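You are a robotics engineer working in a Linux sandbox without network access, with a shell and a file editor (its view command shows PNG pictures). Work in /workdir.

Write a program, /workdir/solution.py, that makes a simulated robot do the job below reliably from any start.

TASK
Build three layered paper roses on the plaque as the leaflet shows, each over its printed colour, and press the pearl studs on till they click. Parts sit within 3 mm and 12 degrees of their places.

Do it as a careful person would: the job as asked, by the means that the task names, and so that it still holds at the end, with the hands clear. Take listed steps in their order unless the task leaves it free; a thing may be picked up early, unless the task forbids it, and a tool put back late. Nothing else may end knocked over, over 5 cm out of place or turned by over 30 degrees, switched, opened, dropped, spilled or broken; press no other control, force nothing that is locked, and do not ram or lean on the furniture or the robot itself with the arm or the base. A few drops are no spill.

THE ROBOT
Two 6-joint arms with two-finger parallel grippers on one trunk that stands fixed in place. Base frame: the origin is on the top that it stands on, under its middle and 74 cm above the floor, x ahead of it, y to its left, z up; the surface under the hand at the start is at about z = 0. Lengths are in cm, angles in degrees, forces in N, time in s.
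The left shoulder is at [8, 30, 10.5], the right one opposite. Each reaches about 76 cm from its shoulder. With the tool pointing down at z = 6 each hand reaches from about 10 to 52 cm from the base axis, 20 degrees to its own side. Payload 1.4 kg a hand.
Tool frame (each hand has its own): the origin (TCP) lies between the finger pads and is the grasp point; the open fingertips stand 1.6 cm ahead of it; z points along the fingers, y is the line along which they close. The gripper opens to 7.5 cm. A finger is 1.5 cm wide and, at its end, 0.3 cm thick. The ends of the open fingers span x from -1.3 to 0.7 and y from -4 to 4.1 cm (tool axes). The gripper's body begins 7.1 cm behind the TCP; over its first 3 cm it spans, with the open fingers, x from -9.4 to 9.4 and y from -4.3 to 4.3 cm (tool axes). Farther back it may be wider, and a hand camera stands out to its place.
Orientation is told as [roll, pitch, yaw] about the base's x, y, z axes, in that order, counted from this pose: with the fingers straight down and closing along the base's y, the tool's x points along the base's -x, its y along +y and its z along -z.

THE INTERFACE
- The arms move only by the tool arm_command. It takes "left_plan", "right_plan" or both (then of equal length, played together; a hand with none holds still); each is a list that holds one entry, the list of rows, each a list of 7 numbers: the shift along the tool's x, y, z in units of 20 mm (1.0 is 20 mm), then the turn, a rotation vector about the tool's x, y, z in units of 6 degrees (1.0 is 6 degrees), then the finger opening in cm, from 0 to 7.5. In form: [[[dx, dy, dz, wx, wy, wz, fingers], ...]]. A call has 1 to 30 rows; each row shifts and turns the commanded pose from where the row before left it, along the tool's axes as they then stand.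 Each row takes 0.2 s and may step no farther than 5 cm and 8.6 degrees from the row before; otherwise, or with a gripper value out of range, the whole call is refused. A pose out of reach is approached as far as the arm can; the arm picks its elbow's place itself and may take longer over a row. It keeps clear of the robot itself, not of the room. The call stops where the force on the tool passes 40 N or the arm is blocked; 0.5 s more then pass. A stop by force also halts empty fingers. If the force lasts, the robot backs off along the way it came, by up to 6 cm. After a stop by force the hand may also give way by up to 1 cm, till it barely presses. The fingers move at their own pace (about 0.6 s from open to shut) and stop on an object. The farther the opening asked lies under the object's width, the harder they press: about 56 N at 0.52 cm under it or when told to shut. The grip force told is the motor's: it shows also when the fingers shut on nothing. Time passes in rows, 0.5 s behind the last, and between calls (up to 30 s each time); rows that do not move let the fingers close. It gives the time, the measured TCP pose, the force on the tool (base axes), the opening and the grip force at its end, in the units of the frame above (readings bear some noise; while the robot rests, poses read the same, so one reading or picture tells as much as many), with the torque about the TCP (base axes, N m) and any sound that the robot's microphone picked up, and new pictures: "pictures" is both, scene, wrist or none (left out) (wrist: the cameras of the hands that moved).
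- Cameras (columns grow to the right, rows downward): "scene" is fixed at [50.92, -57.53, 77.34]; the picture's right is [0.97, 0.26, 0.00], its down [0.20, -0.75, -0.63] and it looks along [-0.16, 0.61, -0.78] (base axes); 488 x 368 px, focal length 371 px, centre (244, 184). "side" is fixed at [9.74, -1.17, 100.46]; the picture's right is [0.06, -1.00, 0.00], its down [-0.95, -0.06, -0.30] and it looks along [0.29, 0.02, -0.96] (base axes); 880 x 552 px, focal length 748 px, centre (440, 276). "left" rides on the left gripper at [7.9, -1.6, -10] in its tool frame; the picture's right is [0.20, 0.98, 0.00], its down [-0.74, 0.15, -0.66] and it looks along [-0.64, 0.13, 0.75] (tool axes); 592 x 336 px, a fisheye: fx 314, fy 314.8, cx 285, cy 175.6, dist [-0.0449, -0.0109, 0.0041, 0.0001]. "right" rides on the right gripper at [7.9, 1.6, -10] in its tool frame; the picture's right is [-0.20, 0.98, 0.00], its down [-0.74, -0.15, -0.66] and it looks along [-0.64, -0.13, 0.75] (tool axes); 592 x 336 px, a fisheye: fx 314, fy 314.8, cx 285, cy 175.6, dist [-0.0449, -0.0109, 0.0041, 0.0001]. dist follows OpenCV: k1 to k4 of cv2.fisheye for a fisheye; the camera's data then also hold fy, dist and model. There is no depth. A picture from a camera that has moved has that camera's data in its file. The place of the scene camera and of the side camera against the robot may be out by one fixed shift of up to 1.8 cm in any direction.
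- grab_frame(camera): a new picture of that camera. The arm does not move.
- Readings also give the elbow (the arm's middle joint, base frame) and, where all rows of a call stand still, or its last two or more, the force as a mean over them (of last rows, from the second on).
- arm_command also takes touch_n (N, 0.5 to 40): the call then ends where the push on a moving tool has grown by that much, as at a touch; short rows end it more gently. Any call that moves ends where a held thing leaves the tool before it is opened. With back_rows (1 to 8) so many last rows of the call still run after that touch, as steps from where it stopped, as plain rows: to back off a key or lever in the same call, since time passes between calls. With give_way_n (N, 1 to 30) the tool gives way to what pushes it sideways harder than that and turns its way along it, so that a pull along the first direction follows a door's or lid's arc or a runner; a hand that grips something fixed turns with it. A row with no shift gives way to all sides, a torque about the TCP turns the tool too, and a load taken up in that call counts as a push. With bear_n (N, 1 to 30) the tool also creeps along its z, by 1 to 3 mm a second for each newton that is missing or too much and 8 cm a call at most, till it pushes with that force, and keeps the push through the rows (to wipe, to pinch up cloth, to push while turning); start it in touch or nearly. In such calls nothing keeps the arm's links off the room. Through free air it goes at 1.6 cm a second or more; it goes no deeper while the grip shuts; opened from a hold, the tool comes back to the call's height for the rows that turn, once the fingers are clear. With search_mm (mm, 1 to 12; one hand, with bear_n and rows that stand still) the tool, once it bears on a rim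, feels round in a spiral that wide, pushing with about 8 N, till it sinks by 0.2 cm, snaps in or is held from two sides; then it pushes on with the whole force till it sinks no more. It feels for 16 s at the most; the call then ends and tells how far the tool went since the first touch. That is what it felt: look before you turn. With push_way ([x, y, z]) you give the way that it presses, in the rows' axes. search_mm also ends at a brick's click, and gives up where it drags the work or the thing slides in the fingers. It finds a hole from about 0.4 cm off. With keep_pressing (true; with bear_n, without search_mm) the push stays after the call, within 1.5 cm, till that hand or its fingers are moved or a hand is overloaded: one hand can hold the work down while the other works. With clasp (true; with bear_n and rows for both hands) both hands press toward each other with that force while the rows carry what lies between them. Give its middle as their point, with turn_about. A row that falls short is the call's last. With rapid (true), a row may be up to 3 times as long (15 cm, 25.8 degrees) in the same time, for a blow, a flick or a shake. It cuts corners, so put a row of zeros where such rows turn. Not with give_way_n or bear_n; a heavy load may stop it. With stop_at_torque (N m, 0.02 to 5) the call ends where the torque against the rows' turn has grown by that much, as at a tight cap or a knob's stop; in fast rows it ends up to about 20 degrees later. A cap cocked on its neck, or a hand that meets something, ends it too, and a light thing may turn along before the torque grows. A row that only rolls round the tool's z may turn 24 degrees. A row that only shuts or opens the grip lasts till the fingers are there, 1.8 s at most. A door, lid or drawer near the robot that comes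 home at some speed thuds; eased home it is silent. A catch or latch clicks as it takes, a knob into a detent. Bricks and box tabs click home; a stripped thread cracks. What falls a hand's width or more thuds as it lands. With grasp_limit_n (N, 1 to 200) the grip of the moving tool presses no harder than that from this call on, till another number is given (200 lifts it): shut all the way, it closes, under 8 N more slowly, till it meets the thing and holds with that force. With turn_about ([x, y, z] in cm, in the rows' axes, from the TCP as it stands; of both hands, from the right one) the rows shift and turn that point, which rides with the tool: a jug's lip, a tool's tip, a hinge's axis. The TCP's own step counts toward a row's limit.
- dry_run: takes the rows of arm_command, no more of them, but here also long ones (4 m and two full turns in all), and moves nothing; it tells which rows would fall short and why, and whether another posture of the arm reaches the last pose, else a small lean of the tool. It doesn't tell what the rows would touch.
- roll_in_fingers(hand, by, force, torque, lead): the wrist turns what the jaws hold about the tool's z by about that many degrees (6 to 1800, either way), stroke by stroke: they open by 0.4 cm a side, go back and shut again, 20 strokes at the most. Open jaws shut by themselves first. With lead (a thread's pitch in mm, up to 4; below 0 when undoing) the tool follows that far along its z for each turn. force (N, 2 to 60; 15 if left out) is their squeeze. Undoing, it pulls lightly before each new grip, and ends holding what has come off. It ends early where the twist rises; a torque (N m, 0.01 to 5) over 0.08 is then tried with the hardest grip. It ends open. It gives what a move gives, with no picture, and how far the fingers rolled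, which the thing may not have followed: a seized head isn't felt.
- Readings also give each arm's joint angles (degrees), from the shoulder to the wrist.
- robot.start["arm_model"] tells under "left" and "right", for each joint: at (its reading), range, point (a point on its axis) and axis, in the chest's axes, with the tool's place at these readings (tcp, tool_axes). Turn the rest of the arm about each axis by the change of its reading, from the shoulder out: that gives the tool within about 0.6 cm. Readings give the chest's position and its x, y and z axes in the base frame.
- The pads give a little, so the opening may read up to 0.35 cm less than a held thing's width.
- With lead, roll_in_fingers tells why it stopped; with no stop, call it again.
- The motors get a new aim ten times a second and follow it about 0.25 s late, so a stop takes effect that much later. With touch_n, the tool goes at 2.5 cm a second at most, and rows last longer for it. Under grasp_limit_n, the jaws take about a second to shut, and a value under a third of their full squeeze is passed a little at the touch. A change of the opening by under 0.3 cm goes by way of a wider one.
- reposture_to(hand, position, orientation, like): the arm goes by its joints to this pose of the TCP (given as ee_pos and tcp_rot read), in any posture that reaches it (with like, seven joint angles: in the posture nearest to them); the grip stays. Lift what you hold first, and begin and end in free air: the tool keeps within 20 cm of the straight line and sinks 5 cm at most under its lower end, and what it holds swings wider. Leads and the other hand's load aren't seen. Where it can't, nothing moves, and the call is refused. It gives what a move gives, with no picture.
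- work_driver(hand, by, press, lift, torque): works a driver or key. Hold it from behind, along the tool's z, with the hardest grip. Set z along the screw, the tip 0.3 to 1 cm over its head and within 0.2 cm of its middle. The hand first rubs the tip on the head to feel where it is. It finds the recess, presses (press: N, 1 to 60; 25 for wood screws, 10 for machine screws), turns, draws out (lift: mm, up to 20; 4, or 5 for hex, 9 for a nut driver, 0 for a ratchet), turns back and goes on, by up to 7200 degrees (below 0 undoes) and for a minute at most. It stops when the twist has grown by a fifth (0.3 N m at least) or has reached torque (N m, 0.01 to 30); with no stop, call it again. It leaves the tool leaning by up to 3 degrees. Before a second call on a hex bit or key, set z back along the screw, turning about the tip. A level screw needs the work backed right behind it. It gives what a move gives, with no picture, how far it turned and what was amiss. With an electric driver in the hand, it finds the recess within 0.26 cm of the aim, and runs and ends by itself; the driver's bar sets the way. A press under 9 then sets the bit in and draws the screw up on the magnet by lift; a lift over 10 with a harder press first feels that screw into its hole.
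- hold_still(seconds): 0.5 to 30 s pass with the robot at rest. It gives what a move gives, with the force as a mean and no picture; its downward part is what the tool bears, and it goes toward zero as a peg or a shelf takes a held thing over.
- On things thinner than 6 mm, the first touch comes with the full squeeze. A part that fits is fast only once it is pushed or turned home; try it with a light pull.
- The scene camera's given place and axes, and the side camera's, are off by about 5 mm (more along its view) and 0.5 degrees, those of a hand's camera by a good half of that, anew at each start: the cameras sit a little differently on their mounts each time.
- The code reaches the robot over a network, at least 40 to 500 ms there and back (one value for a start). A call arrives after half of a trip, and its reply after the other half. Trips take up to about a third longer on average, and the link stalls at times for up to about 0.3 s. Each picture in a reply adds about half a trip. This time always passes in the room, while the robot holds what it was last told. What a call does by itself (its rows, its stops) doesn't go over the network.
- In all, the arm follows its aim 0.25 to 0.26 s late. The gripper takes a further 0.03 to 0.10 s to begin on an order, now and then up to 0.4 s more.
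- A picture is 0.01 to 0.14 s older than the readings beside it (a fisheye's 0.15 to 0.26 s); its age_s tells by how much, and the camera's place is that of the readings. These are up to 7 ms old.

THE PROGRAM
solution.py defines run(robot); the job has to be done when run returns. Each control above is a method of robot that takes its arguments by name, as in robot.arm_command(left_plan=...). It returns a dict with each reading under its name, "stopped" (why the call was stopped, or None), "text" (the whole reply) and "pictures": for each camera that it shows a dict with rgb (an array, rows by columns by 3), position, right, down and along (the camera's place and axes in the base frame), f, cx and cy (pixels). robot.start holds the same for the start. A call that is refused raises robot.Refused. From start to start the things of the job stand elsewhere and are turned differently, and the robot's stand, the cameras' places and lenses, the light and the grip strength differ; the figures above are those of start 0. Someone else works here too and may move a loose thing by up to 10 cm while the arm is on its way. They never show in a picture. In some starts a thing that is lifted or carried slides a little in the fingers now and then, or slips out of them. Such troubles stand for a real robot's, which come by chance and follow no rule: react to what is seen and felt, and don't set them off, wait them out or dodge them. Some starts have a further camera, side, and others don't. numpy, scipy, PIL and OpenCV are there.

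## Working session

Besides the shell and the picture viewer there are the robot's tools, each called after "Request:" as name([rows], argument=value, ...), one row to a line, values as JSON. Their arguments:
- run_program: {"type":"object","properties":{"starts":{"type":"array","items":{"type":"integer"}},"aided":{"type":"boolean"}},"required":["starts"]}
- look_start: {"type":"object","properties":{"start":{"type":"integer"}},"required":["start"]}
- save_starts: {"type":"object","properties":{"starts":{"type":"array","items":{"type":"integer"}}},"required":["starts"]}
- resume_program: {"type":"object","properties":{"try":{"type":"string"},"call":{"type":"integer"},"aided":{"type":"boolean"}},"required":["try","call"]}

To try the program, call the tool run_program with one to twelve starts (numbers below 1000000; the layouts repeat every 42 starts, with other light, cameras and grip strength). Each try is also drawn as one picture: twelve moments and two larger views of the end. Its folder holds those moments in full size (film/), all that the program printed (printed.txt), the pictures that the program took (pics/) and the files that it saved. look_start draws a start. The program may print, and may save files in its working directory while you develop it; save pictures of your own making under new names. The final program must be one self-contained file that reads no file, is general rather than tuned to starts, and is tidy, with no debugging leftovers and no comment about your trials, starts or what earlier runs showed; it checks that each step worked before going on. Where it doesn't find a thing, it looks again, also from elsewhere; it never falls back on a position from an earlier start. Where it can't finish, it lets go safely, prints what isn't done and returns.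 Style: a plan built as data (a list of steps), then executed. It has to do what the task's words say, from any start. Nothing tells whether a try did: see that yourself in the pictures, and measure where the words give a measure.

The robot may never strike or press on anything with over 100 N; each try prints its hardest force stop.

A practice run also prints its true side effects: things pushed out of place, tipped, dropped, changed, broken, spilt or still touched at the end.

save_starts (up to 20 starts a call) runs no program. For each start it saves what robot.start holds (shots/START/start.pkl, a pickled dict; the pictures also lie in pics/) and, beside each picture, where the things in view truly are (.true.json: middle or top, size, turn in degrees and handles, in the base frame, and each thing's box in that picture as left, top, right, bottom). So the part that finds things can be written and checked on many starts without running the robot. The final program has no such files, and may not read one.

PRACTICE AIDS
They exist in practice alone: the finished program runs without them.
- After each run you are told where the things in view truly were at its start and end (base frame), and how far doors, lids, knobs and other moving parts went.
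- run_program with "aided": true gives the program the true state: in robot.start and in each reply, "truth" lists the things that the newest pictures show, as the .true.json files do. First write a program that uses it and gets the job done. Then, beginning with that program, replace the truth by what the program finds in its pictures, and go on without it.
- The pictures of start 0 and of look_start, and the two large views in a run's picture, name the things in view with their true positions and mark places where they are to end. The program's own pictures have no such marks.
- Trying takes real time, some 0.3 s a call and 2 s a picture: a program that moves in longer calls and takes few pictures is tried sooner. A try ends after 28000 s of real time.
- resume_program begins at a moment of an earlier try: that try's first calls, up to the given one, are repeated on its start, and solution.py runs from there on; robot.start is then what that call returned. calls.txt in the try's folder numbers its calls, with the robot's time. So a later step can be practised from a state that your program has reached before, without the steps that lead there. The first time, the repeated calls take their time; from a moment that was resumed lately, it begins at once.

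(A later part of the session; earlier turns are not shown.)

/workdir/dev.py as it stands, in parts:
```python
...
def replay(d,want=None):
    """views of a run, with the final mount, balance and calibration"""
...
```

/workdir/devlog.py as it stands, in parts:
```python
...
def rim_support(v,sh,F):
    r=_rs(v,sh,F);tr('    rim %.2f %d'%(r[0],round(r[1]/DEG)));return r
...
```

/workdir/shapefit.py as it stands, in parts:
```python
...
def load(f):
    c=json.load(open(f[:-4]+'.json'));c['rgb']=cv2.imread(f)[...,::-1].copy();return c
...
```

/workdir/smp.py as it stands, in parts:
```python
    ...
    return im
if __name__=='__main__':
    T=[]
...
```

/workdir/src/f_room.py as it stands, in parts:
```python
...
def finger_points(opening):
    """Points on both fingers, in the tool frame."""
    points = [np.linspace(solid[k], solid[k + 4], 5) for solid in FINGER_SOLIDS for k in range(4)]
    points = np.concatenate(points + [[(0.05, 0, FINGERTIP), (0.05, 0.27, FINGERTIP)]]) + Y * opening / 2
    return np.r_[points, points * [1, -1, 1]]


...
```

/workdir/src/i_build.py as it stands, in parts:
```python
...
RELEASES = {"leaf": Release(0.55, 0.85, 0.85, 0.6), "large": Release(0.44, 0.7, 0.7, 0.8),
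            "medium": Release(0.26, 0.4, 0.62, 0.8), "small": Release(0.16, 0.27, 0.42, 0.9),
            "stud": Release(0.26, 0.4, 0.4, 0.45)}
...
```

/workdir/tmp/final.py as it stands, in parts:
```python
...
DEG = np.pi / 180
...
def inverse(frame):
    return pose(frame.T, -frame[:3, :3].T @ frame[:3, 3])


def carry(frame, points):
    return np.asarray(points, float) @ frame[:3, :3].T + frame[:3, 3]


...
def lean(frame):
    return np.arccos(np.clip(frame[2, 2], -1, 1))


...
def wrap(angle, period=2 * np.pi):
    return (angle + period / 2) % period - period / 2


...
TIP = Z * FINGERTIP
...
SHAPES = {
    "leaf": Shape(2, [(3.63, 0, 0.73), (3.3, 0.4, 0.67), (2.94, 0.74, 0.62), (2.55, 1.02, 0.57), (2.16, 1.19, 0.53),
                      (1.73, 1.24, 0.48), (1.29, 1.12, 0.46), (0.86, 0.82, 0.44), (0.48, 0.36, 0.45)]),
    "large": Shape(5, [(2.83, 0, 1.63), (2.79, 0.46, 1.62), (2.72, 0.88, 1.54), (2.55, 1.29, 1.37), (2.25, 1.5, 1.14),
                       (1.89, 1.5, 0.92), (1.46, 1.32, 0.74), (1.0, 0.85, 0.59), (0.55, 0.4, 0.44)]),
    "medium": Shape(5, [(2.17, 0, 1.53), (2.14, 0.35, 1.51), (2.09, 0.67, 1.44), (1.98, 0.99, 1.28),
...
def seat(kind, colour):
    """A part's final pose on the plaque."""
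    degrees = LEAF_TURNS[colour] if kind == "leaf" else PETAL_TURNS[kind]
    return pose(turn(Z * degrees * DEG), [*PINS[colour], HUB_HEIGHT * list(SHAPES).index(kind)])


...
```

View /workdir/tmp/m.png

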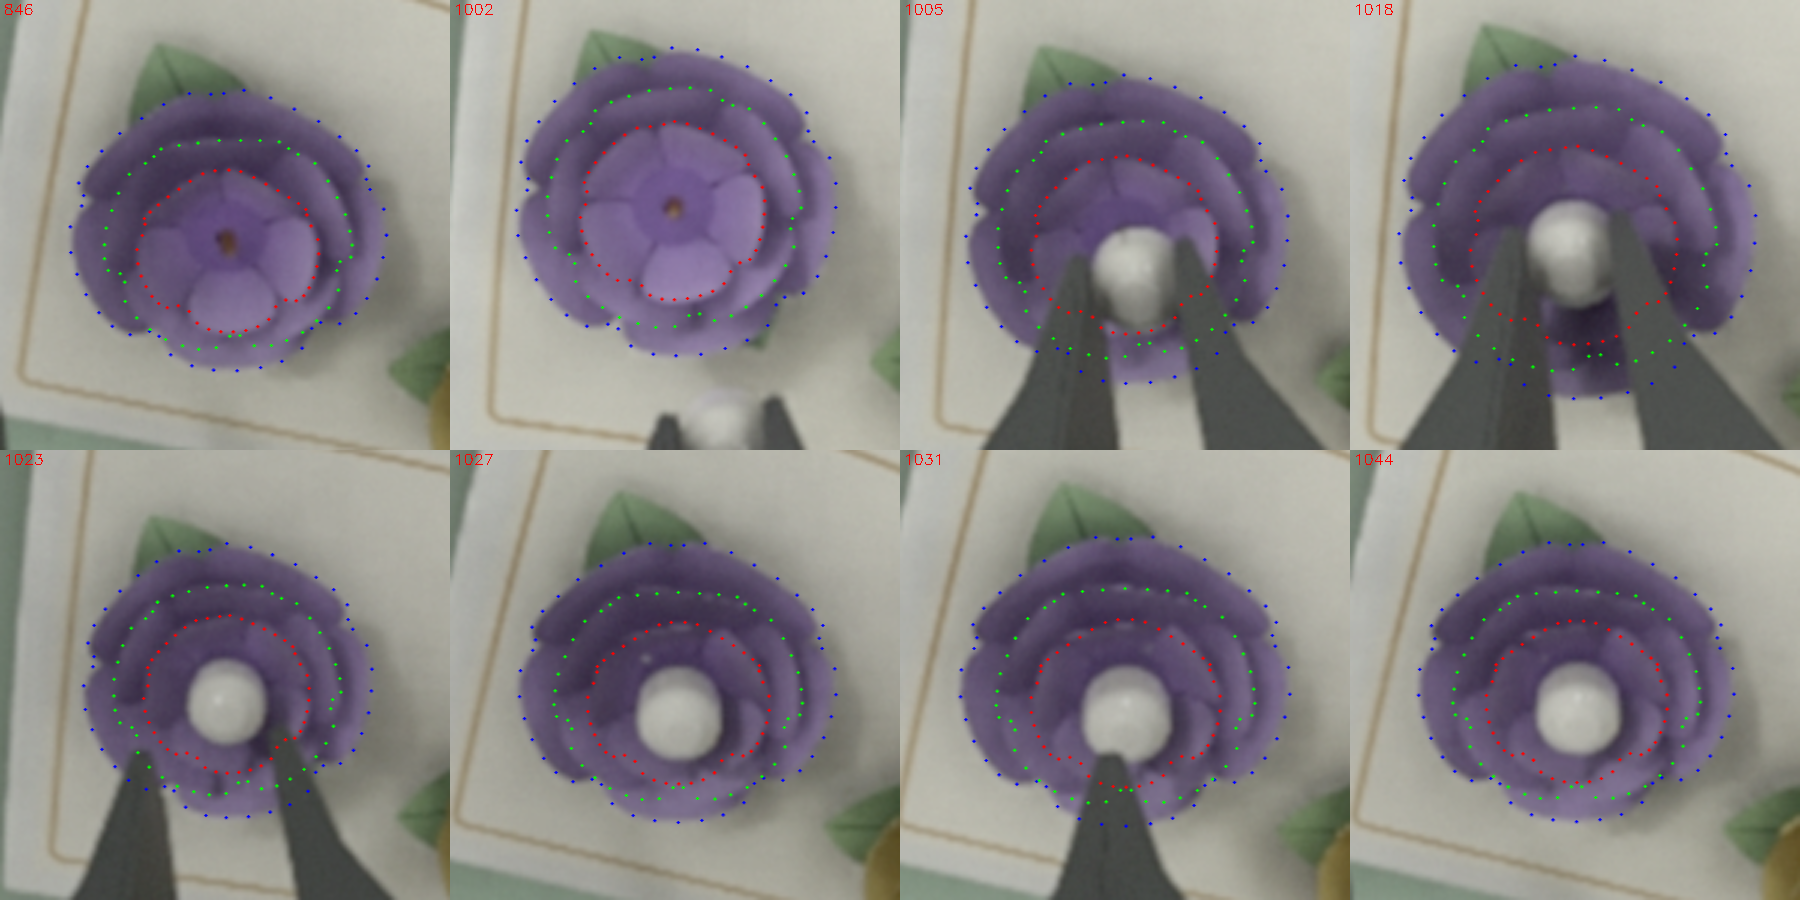

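```bash
cd /workdir; cat > t71.py <<'E'
import pickle,sys,glob,numpy as np
np.set_printoptions(precision=2,suppress=True,linewidth=200)
LOG,s=pickle.load(open('runs/'+sys.argv[1]+'/log.pkl','rb'));a,b=map(int,sys.argv[2].split('-'))
for i in range(a-1,b):
    l=LOG[i];r=l['r'];k=l['kw']
    if l['call']=='grab_frame': print(i+1,'pic');continue
    for n in('left','right'):
        if k.get(n+'_plan'):
            R=np.array(k[n+'_plan'][0]);print(i+1,l['call'][:3],n,len(R),'shift',R[:,:3].sum(0)*2,'open',R[0,6],R[-1,6],{x:y for x,y in k.items() if 'plan' not in x},'->',r.get(n+'_ee_pos'),r.get(n+'_tcp_rot'),r.get(n+'_grip_width'),r.get(n+'_gripper_force'),r.get('clock'))
E
python t71.py 035_start70 1012-1024; python t71.py 035_start70 899-908; sed -n '/^class Arm/,$p' src/e_arm.py; sed -n 1,60p src/h_grasp.py
```

```text
1012 arm right 3 shift [ 0.35  0.38 -0.07] open 0.0 0.0 {} -> [35.08, -20.58, 6.67] [-2.5, 12.6, 12.9] 1.25 26.5 1392.9
1013 arm right 4 shift [-0.05  0.01  0.5 ] open 0.0 0.0 {} -> [35.0, -20.61, 6.12] [-2.6, 13.7, 12.9] 1.25 26.1 1394.5
1014 arm right 3 shift [-0.01  0.    0.12] open 0.0 0.0 {} -> [34.98, -20.58, 6.11] [-2.6, 13.7, 12.9] 1.25 26.3 1395.8
1015 pic
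1016 arm right 3 shift [-0.62  0.22  0.35] open 0.0 0.0 {} -> [34.98, -20.56, 5.86] [-2.3, 14.0, 12.9] 1.25 25.8 1397.5
1017 arm right 3 shift [-0.15  0.07  0.12] open 0.0 0.0 {} -> [34.99, -20.56, 5.72] [-2.3, 14.2, 12.9] 1.25 26.2 1398.8
1018 pic
1019 arm right 3 shift [ 0.25 -0.21 -0.76] open 0.0 0.0 {} -> [34.99, -20.56, 5.77] [-2.4, 14.1, 12.9] 1.25 26.1 1400.4
1020 arm right 4 shift [0. 0. 0.] open 1.7 1.7 {} -> [34.96, -20.56, 5.8] [-2.3, 14.2, 12.9] 1.75 0.0 1402.2
1021 arm right 4 shift [ 1.05 -0.13 -2.18] open 1.7 1.7 {} -> [34.87, -20.6, 7.08] [-2.3, 12.6, 12.9] 1.75 0.0 1403.7
1022 arm right 4 shift [ 0.24 -0.21 -2.88] open 1.7 1.7 {} -> [34.6, -20.74, 9.79] [-1.9, 9.4, 12.9] 1.75 0.0 1405.2
1023 pic
899 arm right 3 shift [0.08 0.01 0.83] open 0.0 0.0 {} -> [35.82, -4.59, 6.32] [0.3, 0.8, 42.9] 1.25 26.5 1250.2
900 arm right 3 shift [0.01 0.   0.14] open 0.0 0.0 {} -> [35.73, -4.66, 5.97] [0.3, 1.5, 42.9] 1.25 26.6 1251.5
901 pic
902 pic
903 arm right 3 shift [-0.18  0.06 -0.73] open 0.0 0.0 {} -> [35.82, -4.66, 6.03] [0.4, 1.3, 42.8] 1.25 26.1 1253.5
904 arm right 4 shift [0. 0. 0.] open 1.7 1.7 {} -> [35.76, -4.64, 6.02] [0.3, 1.4, 42.9] 1.7 0.0 1255.1
905 arm right 4 shift [ 0.46  0.02 -2.47] open 1.7 1.7 {} -> [35.76, -4.63, 7.21] [0.3, -0.1, 42.9] 1.7 0.0 1256.6
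906 arm right 5 shift [-0.46 -0.3  -1.83] open 1.7 1.7 {} -> [35.89, -4.7, 9.75] [0.3, -0.5, 42.8] 1.7 0.1 1258.3
907 pic
class Arm:
    """Drives one arm by its joints and knows how its readings differ from the truth."""

    def __init__(self, robot, name):
        self.robot, self.name, self.partner = robot, name, None
        self.linkage = Linkage(robot.start["arm_model"][name], Z * 10.5)
        self.error = USUAL_ERROR
        self.lag, self.bias = FRICTION_LAG.copy(), 0
        self.balance = np.ones(3, np.float32)
        self.sounds, self.load, self.held = "", None, None
        self.note(robot.start)
        self.aim, self.first_joints, self.opening = self.joints, self.joints, WIDE_OPEN
        self.mount = inverse(self.read) @ camera_pose(robot.start["pictures"][name])

    def note(self, reply):
        self.reply = reply
        self.sounds += str(reply.get("heard", ""))
        turned = Rotation.from_euler("xyz", reply[f"{self.name}_tcp_rot"], degrees=True).as_matrix()
        self.read = pose(turned @ TOOL_DOWN, reply[f"{self.name}_ee_pos"])
        self.joints = self.linkage.solve(self.read)
        if self.joints is None:
            self.joints = self.linkage.from_reading(reply[f"{self.name}_joint angles"])
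        self.width = reply[f"{self.name}_grip_width"]

    def tool_at(self, joints, error=None):
        """The tool's true pose at these joint readings."""
        error = self.error if error is None else error
        return nudged(self.footing(error) @ self.linkage.tool(joints + joint_errors(joints, error)), error[6:12])

    def eye_at(self, joints):
        return carry(self.tool_at(joints), self.mount[:3, 3])

    def footing(self, error):
        base = pose(at=[*self.linkage.base, 0])
        return nudged(base, error[:6]) @ inverse(base)

    @property
    def tool(self):
        return self.tool_at(self.joints)

    def load_points(self):
        """Points on the held part, in the tool frame."""
        return carry(self.held, self.load.shape.corners) if self.load else np.zeros((0, 3))

    def solve(self, tool, room=3 * DEG):
        """The joint readings that truly put the tool there, or None."""
        hand = nudged(np.eye(4), self.error[6:12])
        true = self.linkage.solve(inverse(self.footing(self.error)) @ tool @ inverse(hand))
        plain = self.linkage.solve(tool)
        if true is None or plain is None:
            return None
        joints = true - joint_errors(true - joint_errors(true, self.error), self.error)
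        return joints if min(self.linkage.room(joints), self.linkage.room(plain) - DEG) > room else None

    def approach(self, tool, most=18 * DEG):
        """Joints that put the fingertips there, with the hand leaning out no more than spares the elbow; or None."""
        tip = carry(tool, TIP)
        axis = np.cross(unit(np.r_[tip[:2] - self.linkage.base, 0]), Z)
        joints = None
        for angle in np.arange(0, most, DEG):
            nearly, joints = joints, self.solve(pose(turn(axis * angle), tip) @ pose(at=-tip) @ tool)
            if joints is not None and (nearly is not None or joints[2] > 28 * DEG):
                break
        return joints

    def snap(self):
        """A raw picture, with the readings that belong to it."""
        view = View(self.robot.grab_frame(camera=self.name)["pictures"][self.name])
        view.arm, view.joints, view.width, view.partner_joints = self, self.joints, self.width, self.partner.joints
        return view

    def develop(self, view):
        """Gives a raw picture its true place and colours, and hides the robot in it."""
        view.frame = self.tool_at(view.joints) @ self.mount
        view.rgb *= self.balance
        view.hide_fingers(self.mount, view.width)
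        view.hide_arm(self.linkage.base, self.linkage.chain(view.joints)[0][:2])
        places, _, tool = self.partner.linkage.chain(view.partner_joints)
        view.hide_arm(self.partner.linkage.base, [*places, carry(tool, -3 * Z)])
        return view

    def look(self):
        return self.develop(self.snap())

    def rows(self, path):
        """The rows of a plan that leads the command along this path of joints."""
        tools = [self.linkage.tool(joints) for joints in path]
        steps = [offset(*pair) / np.repeat([2, 6 * DEG], 3) for pair in zip(tools, tools[1:])]
        return np.c_[np.reshape(steps, (-1, 6)), np.full(len(steps), self.opening)]

    def can_follow(self, goals):
        if any(goal is None for goal in goals):
            return False
        path = [self.aim, *np.concatenate([np.linspace(*pair, 6)[1:] for pair in zip([self.aim] + goals, goals)])]
        try:
            return "fall short" not in self.robot.dry_run(**{f"{self.name}_plan": [self.rows(path).tolist()]})["text"]
        except self.robot.Refused:
            return False

    def command(self, aims, opening=None, rest=2, **options):
        """Leads the joints' command through these aims and lets it rest for some rows; tells if it got there."""
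        self.opening = self.opening if opening is None else min(opening, WIDE_OPEN)
        rows = []
        for aim in aims:
            aim = np.clip(aim, self.linkage.limits[0] + 0.5 * DEG, self.linkage.limits[1] - 0.5 * DEG)
            count, excess = (abs(aim - self.aim) / ROW_STEP).max() / 2 + 0.01, 2
            while excess > 1:
                count = int(np.ceil(count * excess))
                leg = self.rows(np.linspace(self.aim, aim, count + 1))
                excess = max(norm(leg[:, :3], axis=1).max() / 2, norm(leg[:, 3:6], axis=1).max() / 1.33)
            rows += leg.tolist()
            self.aim = aim
        rows += [[0.0] * 6 + [float(self.opening)]] * rest
        for first in range(0, len(rows), 30):
            self.note(self.robot.arm_command(**{f"{self.name}_plan": [rows[first:first + 30]]}, **options))
            stopped = self.reply["stopped"]
            if stopped or "out of reach" in self.reply["text"]:
                self.take_stock()
                if stopped and "left the tool" in stopped:
                    self.lose_load()
                if stopped:
                    raise Trouble(f"the {self.name} arm {stopped}")
                return False
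        return True

    def lose_load(self):
        self.load = None
        raise Dropped("it slipped out of the fingers", carry(self.tool, TIP))

    def relax(self):
        """Takes back the command's lead, so that no joint creeps on or pushes."""
        slack = self.joints + self.bias
        self.command([slack + 0.2 * np.clip(self.aim - slack, -self.lag[0], self.lag[1])])

    def take_stock(self):
        """Sets the commanded pose to where the hand is."""
        self.aim, self.bias = self.joints, 0
        at, turned, like = (list(self.reply[f"{self.name}_{key}"]) for key in ("ee_pos", "tcp_rot", "joint angles"))
        try:
            self.note(self.robot.reposture_to(hand=self.name, position=at, orientation=turned, like=like))
        except self.robot.Refused:
            pass

    def lead(self, aim, joints, goal):
        """The command that takes joints to the goal in spite of their friction."""
        way = np.sign(goal - joints)
        slack = np.where(way > 0, self.lag[1], self.lag[0]) - way * (aim - self.bias - joints)
        distance = abs(goal - joints)
        return aim + way * np.clip(distance + slack, 0.7 * distance, distance / GIVE)

    def move(self, *goals, loaded=False, **options):
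        """Takes the joints through these goals; tells if they got there. loaded: the hand bears on something."""
        if any(goal is None for goal in goals):
            raise Trouble(f"the {self.name} arm doesn't reach there")
        aims, aim, before, joints = [], self.aim, self.joints, self.joints
        for goal in goals:
            aim, before, joints = self.lead(aim, joints, goal), joints, goal
            aims += [aim - 0.9 * (goal - before), aim] if abs(goal - before).max() > DEG else [aim]
        arrived = self.command(aims, **options)
        if arrived and not loaded:
            self.learn(self.joints - before, np.sign(joints - before))
        return arrived

    def learn(self, moved, way):
        """Learns the joints' lag from a move. What friction can't explain is a bias of the command in this posture."""
        index = (way > 0).astype(int), np.arange(6)
        excess = way * (self.aim - self.bias - self.joints) - self.lag[index]
        friction = np.clip(excess, -0.5 * DEG, 0.5 * DEG)
        self.lag[index] += 0.3 * friction * (way * moved > 0.6 * DEG) * (self.joints[2] > 40 * DEG)
        self.lag = np.clip(self.lag, 0.4 * FRICTION_LAG, 1.6 * FRICTION_LAG)
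        self.bias = self.bias + 0.7 * way * (excess - friction) * (way * moved > 1.5 * DEG)

    def jacobian(self, point):
        """The shift of this point of the tool, and the tool's turn, for each joint's turn."""
        jacobian = self.linkage.jacobian(self.joints + joint_errors(self.joints, self.error))
        jacobian[:3] += np.cross(jacobian[3:].T, self.tool[:3, :3] @ point).T
        return jacobian

    def settle(self, tool, across, upright, point, tries):
        """Creeps, with the least motion, till a point of the tool is within these distances of its place."""
        weights = np.array([1, 1, 0.6, 1.2, 1.2, 1.2])
        for attempt in range(tries + 1):
            miss = np.r_[carry(tool, point) - carry(self.tool, point), turn_vector(tool @ inverse(self.tool))]
            there = norm(miss[:2]) < across and abs(miss[2]) < upright
            if there or attempt == tries:
                return there
            system = np.r_[self.jacobian(point) * weights[:, None], 4 * np.eye(6)]
            self.move(self.joints + np.linalg.lstsq(system, np.r_[miss * weights, np.zeros(6)], rcond=None)[0])

    def creep(self, point, goal, means, within, tries=8, under=0):
        """Brings a point of the tool to its goal, or up to so far under it, along some axes and by as many joints."""
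        axes, joints = means
        for attempt in range(tries + 1):
            miss = goal - carry(self.tool, point)
            miss = (miss - Z * np.clip(miss[2], 0, under))[axes]
            if norm(miss) < within or attempt == tries:
                return norm(miss) < within
            step = np.zeros(6)
            step[joints] = np.linalg.solve(self.jacobian(point)[np.ix_(axes, joints)], miss)
            self.move(self.joints + step)


# ---------------------------------------------------------------- choosing a grasp

# Where a part is held: the height on it, how far below that the fingertips end, its width there, the opening
# to come with, the force, and the step between the directions from which it can be held.
# A fallen stud is held like a ball, and an overturned paper part by its hub.
Grip = namedtuple("Grip", "height depth width opening force step")
GRIPS = {"leaf": Grip(0.25, 0.15, 1.5, 2.9, 10, 20), "large": Grip(1.55, 0.65, 5.6, 7.2, 4, 18),
         "medium": Grip(1.45, 0.65, 4.3, 5.9, 4, 18), "small": Grip(1.2, 0.44, 3.1, 4.6, 4, 18),
         "stud": Grip(0.85, 0.08, 1.4, 2.9, 25, 20), "ball": Grip(0.7, 0.25, 1.5, 3, 10, 20),
         "hub": Grip(0.33, 0.15, 1.5, 3.1, 10, 20)}
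# The hand's tilts and their cost. Below zero it reaches farther, above zero nearer to the robot.
FINE_TILTS = {0: 0, 10: 0.2, -10: 1, -20: 3}
LOOSE_TILTS = {**FINE_TILTS, 22: 1.5, 32: 2.5, 40: 10, -28: 5, -36: 8, -42: 12}
TILTS = {**LOOSE_TILTS, 58: 16, -58: 16, 76: 20, -76: 20}
# A leaf pair's width between fingers that come so many degrees askew of its waist.
LEAF_WIDTHS = {0: 1.5, 20: 2.9, 40: 4.5, 60: 5.9}
DETOUR, SLIDING = 3, 8  # the costs of setting a part down to take it anew, and of sliding it to a better place

# A way to take a part, or with shift to slide it. hold is the tool's pose in the part's frame.
Grasp = namedtuple("Grasp", "cost arm part grip hold joints direct shift", defaults=(False, None))


def skew(kind, around):
    return abs(wrap(around, 180)) if kind == "leaf" else 0


def grip_for(kind, around):
    width = LEAF_WIDTHS[skew(kind, around)]
    return GRIPS[kind]._replace(width=width, opening=width + 1.5, force=3) if skew(kind, around) else GRIPS[kind]


def hold(kind, tilt, around):
    """The tool's pose in the frame of a part that it holds. A steep hand goes deeper, but not into the floor."""
    grip, steep = GRIPS[kind], tilt not in FINE_TILTS
    turned = turn(Z * around * DEG) @ turn(Y * tilt * DEG) @ TOOL_DOWN
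    aside = np.clip(tilt / 60, -0.3, 0.3) * (steep or kind == "stud")
    tool = pose(turned, Z * grip.height) @ pose(at=[aside, 0, grip.depth + 0.2 * steep - FINGERTIP])
    return raised(tool, max(0, -carry(tool, finger_points(0))[:, 2].min()))


def handle(part):
    """The name of the grip that takes a part as it lies, and the pose of the piece that is gripped."""
    if part.fallen and part.kind == "stud":
        return "ball", pose(turn(Z * np.arctan2(part.frame[1, 2], part.frame[0, 2])), part.middle - part.shape.middle)
    if lean(part.frame) > 100 * DEG:
        return "hub", part.frame @ pose(turn(Y * np.pi), Z * (HUB_HEIGHT + 0.08))
    return part.kind, part.frame


def righting_tilt(held):
    """The hand's tilt that brings a held part nearest to upright."""
    return np.arctan2(held[0, 2], -held[2, 2])


def left_leaning(held):
    """How far a held part still leans when the hand tilts as much as it can to set it down."""
    return lean(pose(turn(Y * np.clip(righting_tilt(held), -46 * DEG, 46 * DEG)) @ TOOL_DOWN) @ held)
```

```bash
cd /workdir; grep "MOUNT\|SECURE\|STRAI\|!!\|snap" runs/035_start106/trace.txt | tail -32 | cut -c1-120 | tr '\n' ';'; echo; grep "MOUNT\|SECURE\|STRAI\|!!\|snap" runs/035_start80/trace.txt | cut -c1-120| tr '\n' ';'
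```

```text
#107 MOUNT leaf yellow;#147 MOUNT leaf purple;#195 SECURE leaf pink;#199 SECURE leaf yellow;#203 SECURE leaf purple;#207 MOUNT large pink;#251 MOUNT large yellow;#306 MOUNT large purple;#374 SECURE large pink;#378 SECURE large yellow;#382 SECURE large purple;#386 MOUNT medium pink;#424 MOUNT medium yellow;#467 MOUNT medium purple;#506 SECURE medium pink;#510 SECURE medium yellow;#514 SECURE medium purple;#518 MOUNT small pink;#556 MOUNT small yellow;#597 MOUNT small purple;#638 SECURE small pink;#642 SECURE small yellow;#646 SECURE small purple;#650 MOUNT stud pink;#740 SECURE stud pink;#753       arm_command ['heard: snap'];#760 MOUNT stud yellow;#823       arm_command ['heard: snap'];#829 SECURE stud yellow;#833 MOUNT stud purple;#876       arm_command ['heard: snap'];#883 SECURE stud purple;
#65 MOUNT leaf pink;#108 MOUNT leaf yellow;#166 MOUNT leaf purple;#208 SECURE leaf pink;#212 SECURE leaf yellow;#216 SECURE leaf purple;#220 MOUNT large pink;#300 MOUNT large yellow;#359 MOUNT large purple;#407 SECURE large pink;#411 SECURE large yellow;#415 SECURE large purple;#419 MOUNT medium pink;#463 MOUNT medium yellow;#535 MOUNT medium purple;#597 SECURE medium pink;#601 SECURE medium yellow;#605 SECURE medium purple;#609 MOUNT small pink;#657 MOUNT small yellow;#694 MOUNT small purple;#740 SECURE small pink;#744 SECURE small yellow;#748 SECURE small purple;#752 MOUNT stud pink;#794 SECURE stud pink;#806       arm_command ['heard: snap'];#813 MOUNT stud yellow;#862       arm_command ['heard: snap'];#867 SECURE stud yellow;#871 MOUNT stud purple;#879   !! pick_up it isn't under the hand;#928 SECURE stud purple;#943       arm_command ['heard: snap'];
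```

```bash
cd /workdir; nproc; ls runs | grep -v resume | cut -d_ -f1 | sort | uniq -c | tail -14 | tr '\n' ' '; cat > t72.py <<'E'
# per release: geometry at the release and turn of layers before / after
from dev import *
import re,multiprocessing as mp
def one(d):
    L=[(int(m[1]),m[2]) for m in (re.match(r'#(\d+) (.*)',l) for l in open(d+'/trace.txt')) if m]
    ev=[];cur=None
    for n,t in L:
        if t.startswith('MOUNT'): cur=dict(kind=t.split()[1],col=t.split()[2],tips=[],snap=0,over=0)
        elif t.startswith('SECURE'): cur=None
        elif cur:
            if ' tip ' in t: cur['tips'].append((n,np.array([float(x) for x in t.split('[')[1].split(']')[0].split()])))
            if 'snap' in t: cur['snap']=1
            if ' over ' in t: cur['over']+=1
            if '=>' in t: cur['end']=n;ev.append(cur);cur=None
    ev=[e for e in ev if e['tips']]
    W=set(sum([[n for n,_ in e['tips']]+[e['end']] for e in ev],[]))
    A,V,LOG=replay(d,lambda n:n in W);V={v.n:v for v in V};out=[]
    K=list(SHAPES)
    for e in ev:
        c=e['col'];ks=K[1:K.index(e['kind'])]
        if not ks: continue
        def ang(n): 
            v=V[n];return np.array([rim_support(v,SHAPES[k],v.log['plaque']@seat(k,c))[1]/DEG for k in ks]).round()
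        try: a0,a1,a2=ang(e['tips'][0][0]),ang(e['tips'][-1][0]),ang(e['end'])
        except KeyError: continue
        v=V[e['tips'][-1][0]];T=inverse(v.log['plaque']@seat(ks[-1],c))@inverse(v.arm.mount)
        tilt=(np.pi-lean(T))/DEG;ar=wrap(np.arctan2(T[1,1],T[0,1])/DEG,36)
        out.append(dict(run=d[5:],kind=e['kind'],col=c,n=e['tips'][-1][0],a0=a0,a1=a1,a2=a2,tilt=tilt,ar=ar,T=T,tip=e['tips'][-1][1],snap=e['snap'],over=e['over'],held=v.log['held'][2],width=v.width,tips=e['tips']))
    return out
if __name__=='__main__':
    D=sorted(sum([glob.glob('runs/%s_start*'%r) for r in sys.argv[1:]],[]));D=[d for d in D if os.path.exists(d+'/log.pkl')]
    with mp.Pool(6) as p: R=sum(p.map(one,D,1),[])
    pickle.dump(R,open('tmp/rel.pkl','wb'))
E
time OMP_NUM_THREADS=1 timeout 550 python t72.py 034 035
```

```text
2
      1 022       6 023       1 024       1 025       8 026       1 027       1 028       6 029       5 030       1 031       4 032       1 033      12 034      12 035 
real	1m9.027s
user	2m7.041s
sys	0m7.764s
```

```bash
cd /workdir; cat > t73.py <<'E'
from dev import *
np.set_printoptions(precision=2,floatmode='fixed',sign=' ')
R=pickle.load(open('tmp/rel.pkl','rb'))
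for r in R:
    d1,d2=r['a1']-r['a0'],r['a2']-r['a0']
    if r['kind']==sys.argv[1] and (len(sys.argv)>2 or abs(d2).max()>=4):
        F=carry(r['T'],finger_points(r['width']+RELEASES[r['kind']].opening))
        print(r['run'][:3]+r['run'][9:],r['col'][:2],r['n'],d1.astype(int),d2.astype(int),'tilt %.0f ar %.0f'%(r['tilt'],r['ar']),r['tip'],'snap'*r['snap'],r['over'],'fz %.2f'%F[:,2].min(),'tipxy',carry(r['T'],TIP)[:2],'held',r['held'][:3,3],'***'*(abs(d2).max()>=4))
E
python t73.py stud all; python t73.py small; python t73.py medium; grep -n "def finger_points" -A12 src/*.py; grep -n "FINGERTIP\b.*=\|^TIP" src/*.py
```

```text
src/f_room.py:88:def finger_points(opening):
src/f_room.py-89-    """Points on both fingers, in the tool frame."""
src/f_room.py-90-    points = [np.linspace(solid[k], solid[k + 4], 5) for solid in FINGER_SOLIDS for k in range(4)]
src/f_room.py-91-    points = np.concatenate(points + [[(0.05, 0, FINGERTIP), (0.05, 0.27, FINGERTIP)]]) + Y * opening / 2
src/f_room.py-92-    return np.r_[points, points * [1, -1, 1]]
src/f_room.py-93-
src/f_room.py-94-
src/f_room.py-95-def drawn_in(joints, share):
src/f_room.py-96-    """These joints with the arm drawn some way toward a high, compact posture."""
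src/f_room.py-97-    return np.r_[joints[0], joints[1:4] + share * (np.radians([5, 88, 80]) - joints[1:4]), joints[4:]]
src/f_room.py-98-
src/f_room.py-99-
src/f_room.py-100-def most_unlike(choices, count, trait=np.asarray):
src/b_view.py:14:FINGERTIP = 1.6
src/b_view.py:15:TIP = Z * FINGERTIPTraceback (most recent call last):
  File "/workdir/t73.py", line 8, in <module>
    print(r['run'][:3]+r['run'][9:],r['col'][:2],r['n'],d1.astype(int),d2.astype(int),'tilt %.0f ar %.0f'%(r['tilt'],r['ar']),r['tip'],'snap'*r['snap'],r['over'],'fz %.2f'%F[:,2].min(),'tipxy',carry(r['T'],TIP)[:2],'held',r['held'][:3,3],'***'*(abs(d2).max()>=4))
                                                                                                                                                                                                                                              ~~~~~^^~~~~~~~~~~~~~~~~~
TypeError: can't multiply sequence by non-int of type 'numpy.bool'
Traceback (most recent call last):
  File "/workdir/t73.py", line 8, in <module>
    print(r['run'][:3]+r['run'][9:],r['col'][:2],r['n'],d1.astype(int),d2.astype(int),'tilt %.0f ar %.0f'%(r['tilt'],r['ar']),r['tip'],'snap'*r['snap'],r['over'],'fz %.2f'%F[:,2].min(),'tipxy',carry(r['T'],TIP)[:2],'held',r['held'][:3,3],'***'*(abs(d2).max()>=4))
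                                                                                                                                                                                                                                              ~~~~~^^~~~~~~~~~~~~~~~~~
TypeError: can't multiply sequence by non-int of type 'numpy.bool'
```

```bash
cd /workdir; sed -i "s/'\*\*\*'\*(abs(d2).max()>=4)/'***'*int(abs(d2).max()>=4)/" t73.py; python t73.py stud all | sed 's/  */ /g; s/\[ /[/g'; python t73.py small| sed 's/  */ /g; s/\[ /[/g'; python t73.py medium| sed 's/  */ /g; s/\[ /[/g'; sed -n 8,24p src/b_view.py
```

```text
03440 pi 827 [0 0 -2] [0 0 -2] tilt 5 ar -10 [0.05 0.03 0.33] 2 fz 1.49 tipxy [-0.04 -0.09] held [-0.12 0.00 2.36] 
03440 ye 1102 [-2 0 -2] [-2 -2 2] tilt 4 ar 17 [-0.01 0.02 0.40] 1 fz 1.36 tipxy [0.06 0.07] held [0.02 -0.03 2.31] 
03440 pu 1206 [0 -24 0] [0 -4 -2] tilt 5 ar -4 [0.05 -0.03 0.41] 1 fz 1.43 tipxy [0.06 0.02] held [0.06 -0.02 2.38] ***
03441 pi 861 [0 0 0] [0 -2 0] tilt 3 ar 6 [0.06 0.04 0.15] snap 1 fz 1.66 tipxy [0.35 0.12] held [0.37 -0.02 2.37] 
03441 ye 951 [0 2 0] [0 2 0] tilt 4 ar -4 [0.00 -0.05 0.38] 2 fz 1.36 tipxy [-0.04 0.03] held [-0.05 0.00 2.27] 
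03441 pu 1087 [0 2 -4] [2 -2 22] tilt 3 ar 14 [0.03 0.09 0.49] 2 fz 1.45 tipxy [0.06 -0.03] held [-0.00 0.02 2.47] ***
03453 pi 803 [0 4 -2] [0 0 -2] tilt 2 ar -16 [-0.02 0.02 0.32] 1 fz 1.60 tipxy [-0.04 0.05] held [-0.05 0.04 2.44] 
03456 pi 785 [0 0 -2] [0 0 -2] tilt 4 ar 4 [0.02 0.00 0.38] 1 fz 1.52 tipxy [0.02 0.07] held [0.03 0.03 2.44] 
03456 ye 1112 [0 -2 -2] [0 -2 2] tilt 4 ar -6 [0.07 -0.01 0.32] 1 fz 1.43 tipxy [-0.02 -0.03] held [-0.01 0.02 2.29] 
03456 pu 1214 [0 0 2] [0 0 2] tilt 4 ar -16 [0.02 -0.00 0.32] 1 fz 1.59 tipxy [0.03 0.09] held [0.06 0.02 2.45] 
03458 pi 843 [0 0 -2] [0 2 -4] tilt 5 ar 12 [0.04 0.06 0.22] snap 1 fz 1.39 tipxy [-0.05 -0.01] held [-0.03 0.02 2.17] ***
03458 ye 884 [0 0 -2] [0 0 0] tilt 3 ar -8 [0.21 0.14 0.12] snap 1 fz 1.41 tipxy [-0.06 0.03] held [0.15 0.04 2.07] 
03458 pu 958 [0 0 0] [0 -8 0] tilt 4 ar 0 [0.05 0.04 0.42] 1 fz 1.33 tipxy [-0.05 -0.01] held [-0.00 -0.01 2.31] ***
03459 pi 790 [2 4 0] [2 0 0] tilt 2 ar 7 [-0.06 0.06 -0.23] snap 2 fz 1.85 tipxy [0.15 0.11] held [0.09 -0.07 2.16] 
03459 ye 858 [0 -2 2] [0 0 -2] tilt 2 ar -4 [0.02 0.03 0.12] snap 1 fz 1.76 tipxy [0.22 0.03] held [0.19 -0.02 2.41] 
03459 pu 929 [0 0 6] [0 -10 2] tilt 3 ar -5 [0.06 0.00 0.35] 1 fz 1.41 tipxy [0.06 0.00] held [0.07 0.00 2.33] ***
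03464 pi 815 [0 8 2] [0 2 0] tilt 5 ar -14 [0.09 -0.03 0.38] snap 1 fz 1.33 tipxy [-0.05 0.03] held [-0.02 -0.09 2.26] 
03464 ye 903 [0 2 2] [0 2 2] tilt 4 ar 4 [-0.01 -0.02 0.39] 1 fz 1.42 tipxy [0.03 0.07] held [-0.00 0.04 2.35] 
03464 pu 1252 [0 2 0] [0 0 0] tilt 4 ar -6 [-0.01 -0.01 0.33] 1 fz 1.40 tipxy [0.02 0.04] held [-0.01 0.03 2.27] 
03465 pi 900 [0 -4 -2] [0 0 -2] tilt 5 ar 6 [0.04 -0.01 0.22] snap 1 fz 1.49 tipxy [-0.02 0.03] held [-0.02 -0.04 2.25] 
03465 ye 1550 [0 0 0] [0 4 0] tilt 4 ar -4 [0.03 -0.02 0.34] 2 fz 1.57 tipxy [0.01 0.01] held [-0.01 -0.02 2.45] ***
03465 pu 1695 [0 -42 -22] [0 -14 -2] tilt 3 ar 14 [0.02 0.06 0.45] 2 fz 1.37 tipxy [0.02 0.07] held [0.07 0.01 2.36] ***
03466 pi 832 [0 -2 0] [0 -14 0] tilt 4 ar 12 [0.07 0.11 0.27] snap 1 fz 1.54 tipxy [0.08 0.04] held [-0.01 -0.01 2.35] ***
03466 pu 1753 [0 0 2] [-2 -2 -12] tilt 3 ar -4 [0.00 0.01 0.50] snap 3 fz 1.19 tipxy [0.09 0.05] held [0.06 -0.02 2.23] ***
03467 pi 752 [0 0 0] [0 -2 0] tilt 3 ar 4 [-0.02 0.03 0.08] snap 1 fz 1.66 tipxy [0.04 0.09] held [0.06 -0.00 2.29] 
03467 ye 797 [0 2 2] [2 2 2] tilt 4 ar -6 [0.02 0.03 0.34] 1 fz 1.46 tipxy [0.03 0.07] held [0.05 -0.00 2.34] 
03467 pu 859 [0 -2 4] [0 -2 2] tilt 5 ar -16 [0.05 0.02 0.33] snap 1 fz 1.47 tipxy [0.01 -0.08] held [-0.09 0.02 2.33] 
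03468 pi 950 [0 -2 2] [0 -2 0] tilt 3 ar -10 [0.02 0.06 0.45] 1 fz 1.30 tipxy [0.04 0.01] held [0.02 -0.05 2.27] 
03468 pu 1789 [0 4 2] [0 -12 0] tilt 4 ar 4 [0.02 -0.01 0.39] 1 fz 1.58 tipxy [-0.02 -0.06] held [-0.10 -0.01 2.50] ***
03469 pi 849 [0 0 6] [0 0 0] tilt 14 ar -15 [-0.03 -0.03 0.30] 1 fz 1.31 tipxy [-0.25 0.02] held [-0.40 0.00 2.16] 
03469 ye 934 [0 0 2] [0 2 -2] tilt 4 ar -5 [0.01 -0.02 0.28] 2 fz 1.51 tipxy [0.04 0.02] held [0.02 -0.00 2.32] 
03469 pu 1001 [0 0 0] [0 0 -2] tilt 3 ar 4 [0.03 -0.00 0.39] 1 fz 1.29 tipxy [0.00 -0.01] held [-0.02 0.01 2.23] 
035106 pi 735 [0 2 0] [0 0 2] tilt 5 ar -15 [0.05 -0.04 0.34] 1 fz 1.42 tipxy [-0.04 0.03] held [-0.04 -0.05 2.31] 
035106 ye 822 [0 0 0] [0 -6 2] tilt 3 ar 4 [0.09 0.05 0.03] snap 1 fz 1.82 tipxy [0.00 0.12] held [0.17 0.02 2.39] ***
035106 pu 875 [0 0 0] [2 16 16] tilt 14 ar 9 [0.03 0.01 0.15] snap 1 fz 1.62 tipxy [-0.06 -0.17] held [-0.33 0.01 2.33] ***
035107 pi 718 [-2 0 0] [-2 0 0] tilt 14 ar -4 [-0.04 -0.02 0.38] 1 fz 1.34 tipxy [-0.06 0.04] held [-0.25 0.01 2.34] 
035107 ye 793 [0 2 2] [0 0 -2] tilt 2 ar 6 [0.11 0.06 0.03] snap 1 fz 1.84 tipxy [-0.04 -0.15] held [-0.05 0.04 2.40] 
035107 pu 846 [0 -2 -18] [0 -8 -2] tilt 4 ar 14 [-0.01 0.02 0.41] 1 fz 1.35 tipxy [0.08 -0.20] held [-0.26 0.02 2.30] ***
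035108 pi 1229 [0 2 2] [0 4 0] tilt 3 ar 12 [-0.01 0.06 0.13] snap 1 fz 1.70 tipxy [-0.11 0.06] held [0.10 -0.02 2.37] ***
035108 pu 1281 [0 0 -4] [0 -6 -12] tilt 3 ar -4 [0.03 0.09 0.29] snap 1 fz 1.27 tipxy [0.03 0.03] held [0.02 -0.02 2.11] ***
035110 pi 890 [0 0 0] [0 6 -10] tilt 3 ar 17 [0.02 0.00 0.34] 1 fz 1.61 tipxy [0.02 0.05] held [0.00 -0.04 2.47] ***
035110 ye 948 [0 0 -2] [0 0 0] tilt 4 ar 5 [-0.02 -0.00 0.37] 1 fz 1.60 tipxy [-0.01 0.07] held [-0.01 -0.00 2.52] 
035110 pu 1008 [0 0 0] [0 0 -2] tilt 4 ar -7 [0.03 -0.01 0.32] 1 fz 1.47 tipxy [0.02 -0.04] held [-0.07 0.04 2.34] 
03570 pi 902 [0 0 0] [0 0 4] tilt 3 ar 14 [0.06 -0.00 0.34] 1 fz 1.32 tipxy [-0.01 0.03] held [0.04 0.02 2.22] ***
03570 ye 969 [0 0 -2] [0 -2 2] tilt 10 ar -16 [0.08 0.01 0.16] snap 1 fz 1.62 tipxy [-0.06 -0.24] held [-0.30 -0.01 2.37] 
03570 pu 1018 [-2 2 0] [0 -14 -30] tilt 15 ar -16 [-0.01 0.01 0.39] 1 fz 1.33 tipxy [-0.02 -0.08] held [-0.29 -0.01 2.31] ***
03571 pi 814 [0 0 0] [2 0 2] tilt 4 ar -4 [-0.01 0.05 0.42] 1 fz 1.26 tipxy [0.12 -0.02] held [0.03 0.02 2.22] 
03571 ye 879 [0 0 -2] [0 -2 0] tilt 3 ar -1 [0.01 0.00 0.37] 1 fz 1.25 tipxy [-0.02 -0.04] held [-0.07 0.01 2.15] 
03571 pu 965 [0 0 0] [0 0 0] tilt 3 ar 4 [-0.17 -0.11 -0.03] snap 1 fz 1.80 tipxy [-0.00 0.22] held [-0.03 0.00 2.31] 
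03573 pi 770 [0 -2 0] [0 -2 12] tilt 4 ar 6 [0.06 0.01 0.35] 1 fz 1.58 tipxy [0.08 -0.01] held [0.05 0.03 2.50] ***
03573 ye 863 [0 0 2] [2 0 2] tilt 4 ar -4 [-0.03 -0.01 0.42] 1 fz 1.40 tipxy [-0.02 -0.01] held [-0.09 0.02 2.37] 
03573 pu 930 [0 2 2] [0 0 2] tilt 2 ar 14 [0.03 0.02 0.38] 1 fz 1.40 tipxy [-0.01 0.12] held [0.13 0.02 2.32] 
03576 pi 776 [0 0 2] [0 -16 2] tilt 4 ar 2 [0.12 0.04 0.29] snap 2 fz 1.40 tipxy [0.07 -0.02] held [0.02 0.03 2.24] ***
03576 ye 820 [0 0 0] [0 2 0] tilt 14 ar -3 [0.06 0.07 0.19] snap 1 fz 1.43 tipxy [0.22 0.06] held [-0.30 0.00 2.22] 
03576 pu 893 [0 0 0] [0 30 2] tilt 16 ar 2 [0.02 0.03 0.32] 1 fz 1.45 tipxy [0.18 -0.04] held [-0.38 -0.01 2.34] ***
03579 pi 1222 [0 -2 2] [0 0 0] tilt 5 ar -4 [-0.04 -0.01 0.45] snap 1 fz 1.33 tipxy [0.06 0.06] held [-0.01 -0.01 2.32] 
03579 ye 1270 [0 2 0] [0 34 0] tilt 4 ar 4 [0.02 0.07 0.35] 1 fz 1.56 tipxy [0.03 -0.01] held [-0.02 0.00 2.45] ***
03580 pi 789 [0 -2 0] [0 -2 0] tilt 4 ar -14 [0.04 0.02 0.38] 1 fz 1.57 tipxy [0.11 -0.00] held [0.07 -0.02 2.50] 
03580 ye 859 [0 0 0] [0 0 2] tilt 1 ar -7 [0.05 0.09 -0.02] snap 1 fz 1.89 tipxy [0.05 0.00] held [0.08 -0.01 2.40] 
03580 pu 923 [0 0 -4] [0 0 -2] tilt 2 ar -16 [0.04 0.01 0.35] 1 fz 1.48 tipxy [0.05 0.14] held [0.16 0.01 2.36] 
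03581 pi 764 [0 2 2] [2 0 0] tilt 4 ar 6 [0.02 -0.03 0.38] 1 fz 1.41 tipxy [-0.06 -0.03] held [-0.09 0.03 2.34] 
03581 ye 835 [0 2 0] [0 -2 0] tilt 10 ar 16 [0.05 -0.02 0.45] 1 fz 1.38 tipxy [0.10 0.08] held [-0.33 0.00 2.39] 
03581 pu 902 [2 0 0] [0 -28 4] tilt 7 ar 14 [-0.06 0.00 0.32] 1 fz 1.41 tipxy [-0.00 0.30] held [0.34 0.03 2.30] ***
03595 pi 909 [0 2 2] [0 2 0] tilt 2 ar -16 [-0.12 -0.06 -0.34] snap 1 fz 2.09 tipxy [-0.11 -0.04] held [0.03 -0.02 2.29] 
03595 ye 994 [0 0 0] [0 -2 0] tilt 4 ar -4 [-0.07 -0.00 0.42] 1 fz 1.38 tipxy [0.00 0.04] held [-0.11 -0.01 2.34] 
03595 pu 1082 [0 0 0] [0 4 2] tilt 5 ar 6 [-0.02 0.03 0.42] 1 fz 1.35 tipxy [-0.01 -0.00] held [-0.04 -0.03 2.31] ***
03453 pu 686 [0 0] [0 -16] tilt 4 ar 1 [-0.05 0.01 0.57] 1 fz 1.74 tipxy [-0.09 -0.18] held [0.13 0.01 2.49] ***
03459 ye 675 [0 -2] [0 4] tilt 11 ar -0 [0.05 -0.03 0.33] 1 fz 1.63 tipxy [-0.05 -0.08] held [-0.14 0.05 2.19] ***
03466 pu 784 [-2 2] [0 -36] tilt 6 ar 1 [0.03 0.04 0.51] 1 fz 1.79 tipxy [0.04 0.05] held [-0.09 0.01 2.41] ***
03468 pi 766 [0 -2] [0 -6] tilt 3 ar -1 [-0.02 -0.03 0.45] 1 fz 1.68 tipxy [0.07 0.07] held [0.07 -0.04 2.26] ***
03469 pu 788 [0 30] [0 -32] tilt 5 ar -17 [-0.04 0.03 0.38] 1 fz 1.77 tipxy [0.04 0.05] held [-0.06 0.03 2.29] ***
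035108 pi 668 [0 0] [0 4] tilt 5 ar -1 [0.05 -0.01 0.39] 1 fz 1.65 tipxy [0.09 0.01] held [-0.10 0.00 2.15] ***
035108 pu 1187 [0 4] [0 4] tilt 6 ar 17 [0.02 0.02 0.32] 1 fz 1.77 tipxy [0.01 -0.02] held [-0.03 -0.05 2.24] ***
03576 ye 644 [0 -30] [0 4] tilt 14 ar 0 [0.01 0.02 0.54] 1 fz 1.71 tipxy [0.03 0.09] held [-0.28 -0.01 2.45] ***
03579 ye 1123 [0 0] [0 6] tilt 4 ar 17 [-0.01 0.03 0.55] 1 fz 1.65 tipxy [0.02 0.00] held [-0.04 -0.01 2.28] ***
03595 ye 811 [0 -2] [0 -6] tilt 5 ar 0 [0.02 0.07 0.48] 1 fz 1.65 tipxy [0.03 0.03] held [-0.03 -0.05 2.31] ***
                ((0.54, 0.14, 1.59), (0.54, 0.04, 1.59), 2),
                ((-0.636, -0.055, 1.351), (-5.474, 0.261, -3.943), 12)]
FINGER_SOLIDS = [[(0.6, 0, 1.62), (0.6, 0.27, 1.62), (-0.5, 0, 1.6), (-0.5, 0.27, 1.6),
                  (0.63, 0, -1.2), (0.63, 0.76, -1.2), (-3, 0.05, -1.2), (-3, 0.76, -1.2)],
                 [(0.63, 0, -1.2), (0.63, 0.76, -1.2), (-3, 0.05, -1.2), (0.64, 2.45, -5.1),
                  (0.7, 2.7, -6.5), (0.7, 0.2, -7.5), (0.7, 2.7, -8.5), (-8.4, 0.35, -7.2)]]
FINGERTIP = 1.6
TIP = Z * FINGERTIP
STEP = 0.25


class View:
    """A picture with its lens, its place (frame) and the pixels that the hand leaves free."""

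    def __init__(self, data):
        self.rgb = np.asarray(data["rgb"], np.float32)
        self.lens = Lens(data)
```

```bash
cd /workdir; sed -n '1016,1026p' runs/035_start70/calls.txt | cut -c1-150; cat > mk_exp.py <<'E'
import pickle,sys
LOG,s=pickle.load(open('runs/'+sys.argv[1]+'/log.pkl','rb'));a,b=map(int,sys.argv[2].split('-'))
C=[(l['call'],l['kw']) for l in LOG[a-1:b] if l['call']=='arm_command']
open('solution.py','w').write('C=%r\n'%C+'''
def run(robot):
    def see(t):
        T=robot.grab_frame(camera=%r)['truth']
        print(t,[(x['name'][:14],x['centre'],x['yaw'],x.get('tilt')) for x in T if %r in x['name'] or 'plaque' in x['name'] or 'stud' in x['name']])
    see('start')
    for c,k in C:
        r=robot.arm_command(**k);see(r['right_grip_width'])
'''%(sys.argv[3],sys.argv[4]))
E
python mk_exp.py 035_start70 1019-1022 right purple
```

```text
1016 1397.5 s arm_command
1017 1398.8 s arm_command
1018 1399.0 s grab_frame
1019 1400.4 s arm_command
1020 1402.2 s arm_command
1021 1403.7 s arm_command
1022 1405.2 s arm_command
1023 1405.4 s grab_frame
1024 1406.5 s reposture_to
1025 1406.8 s dry_run
1026 1408.9 s arm_command
```

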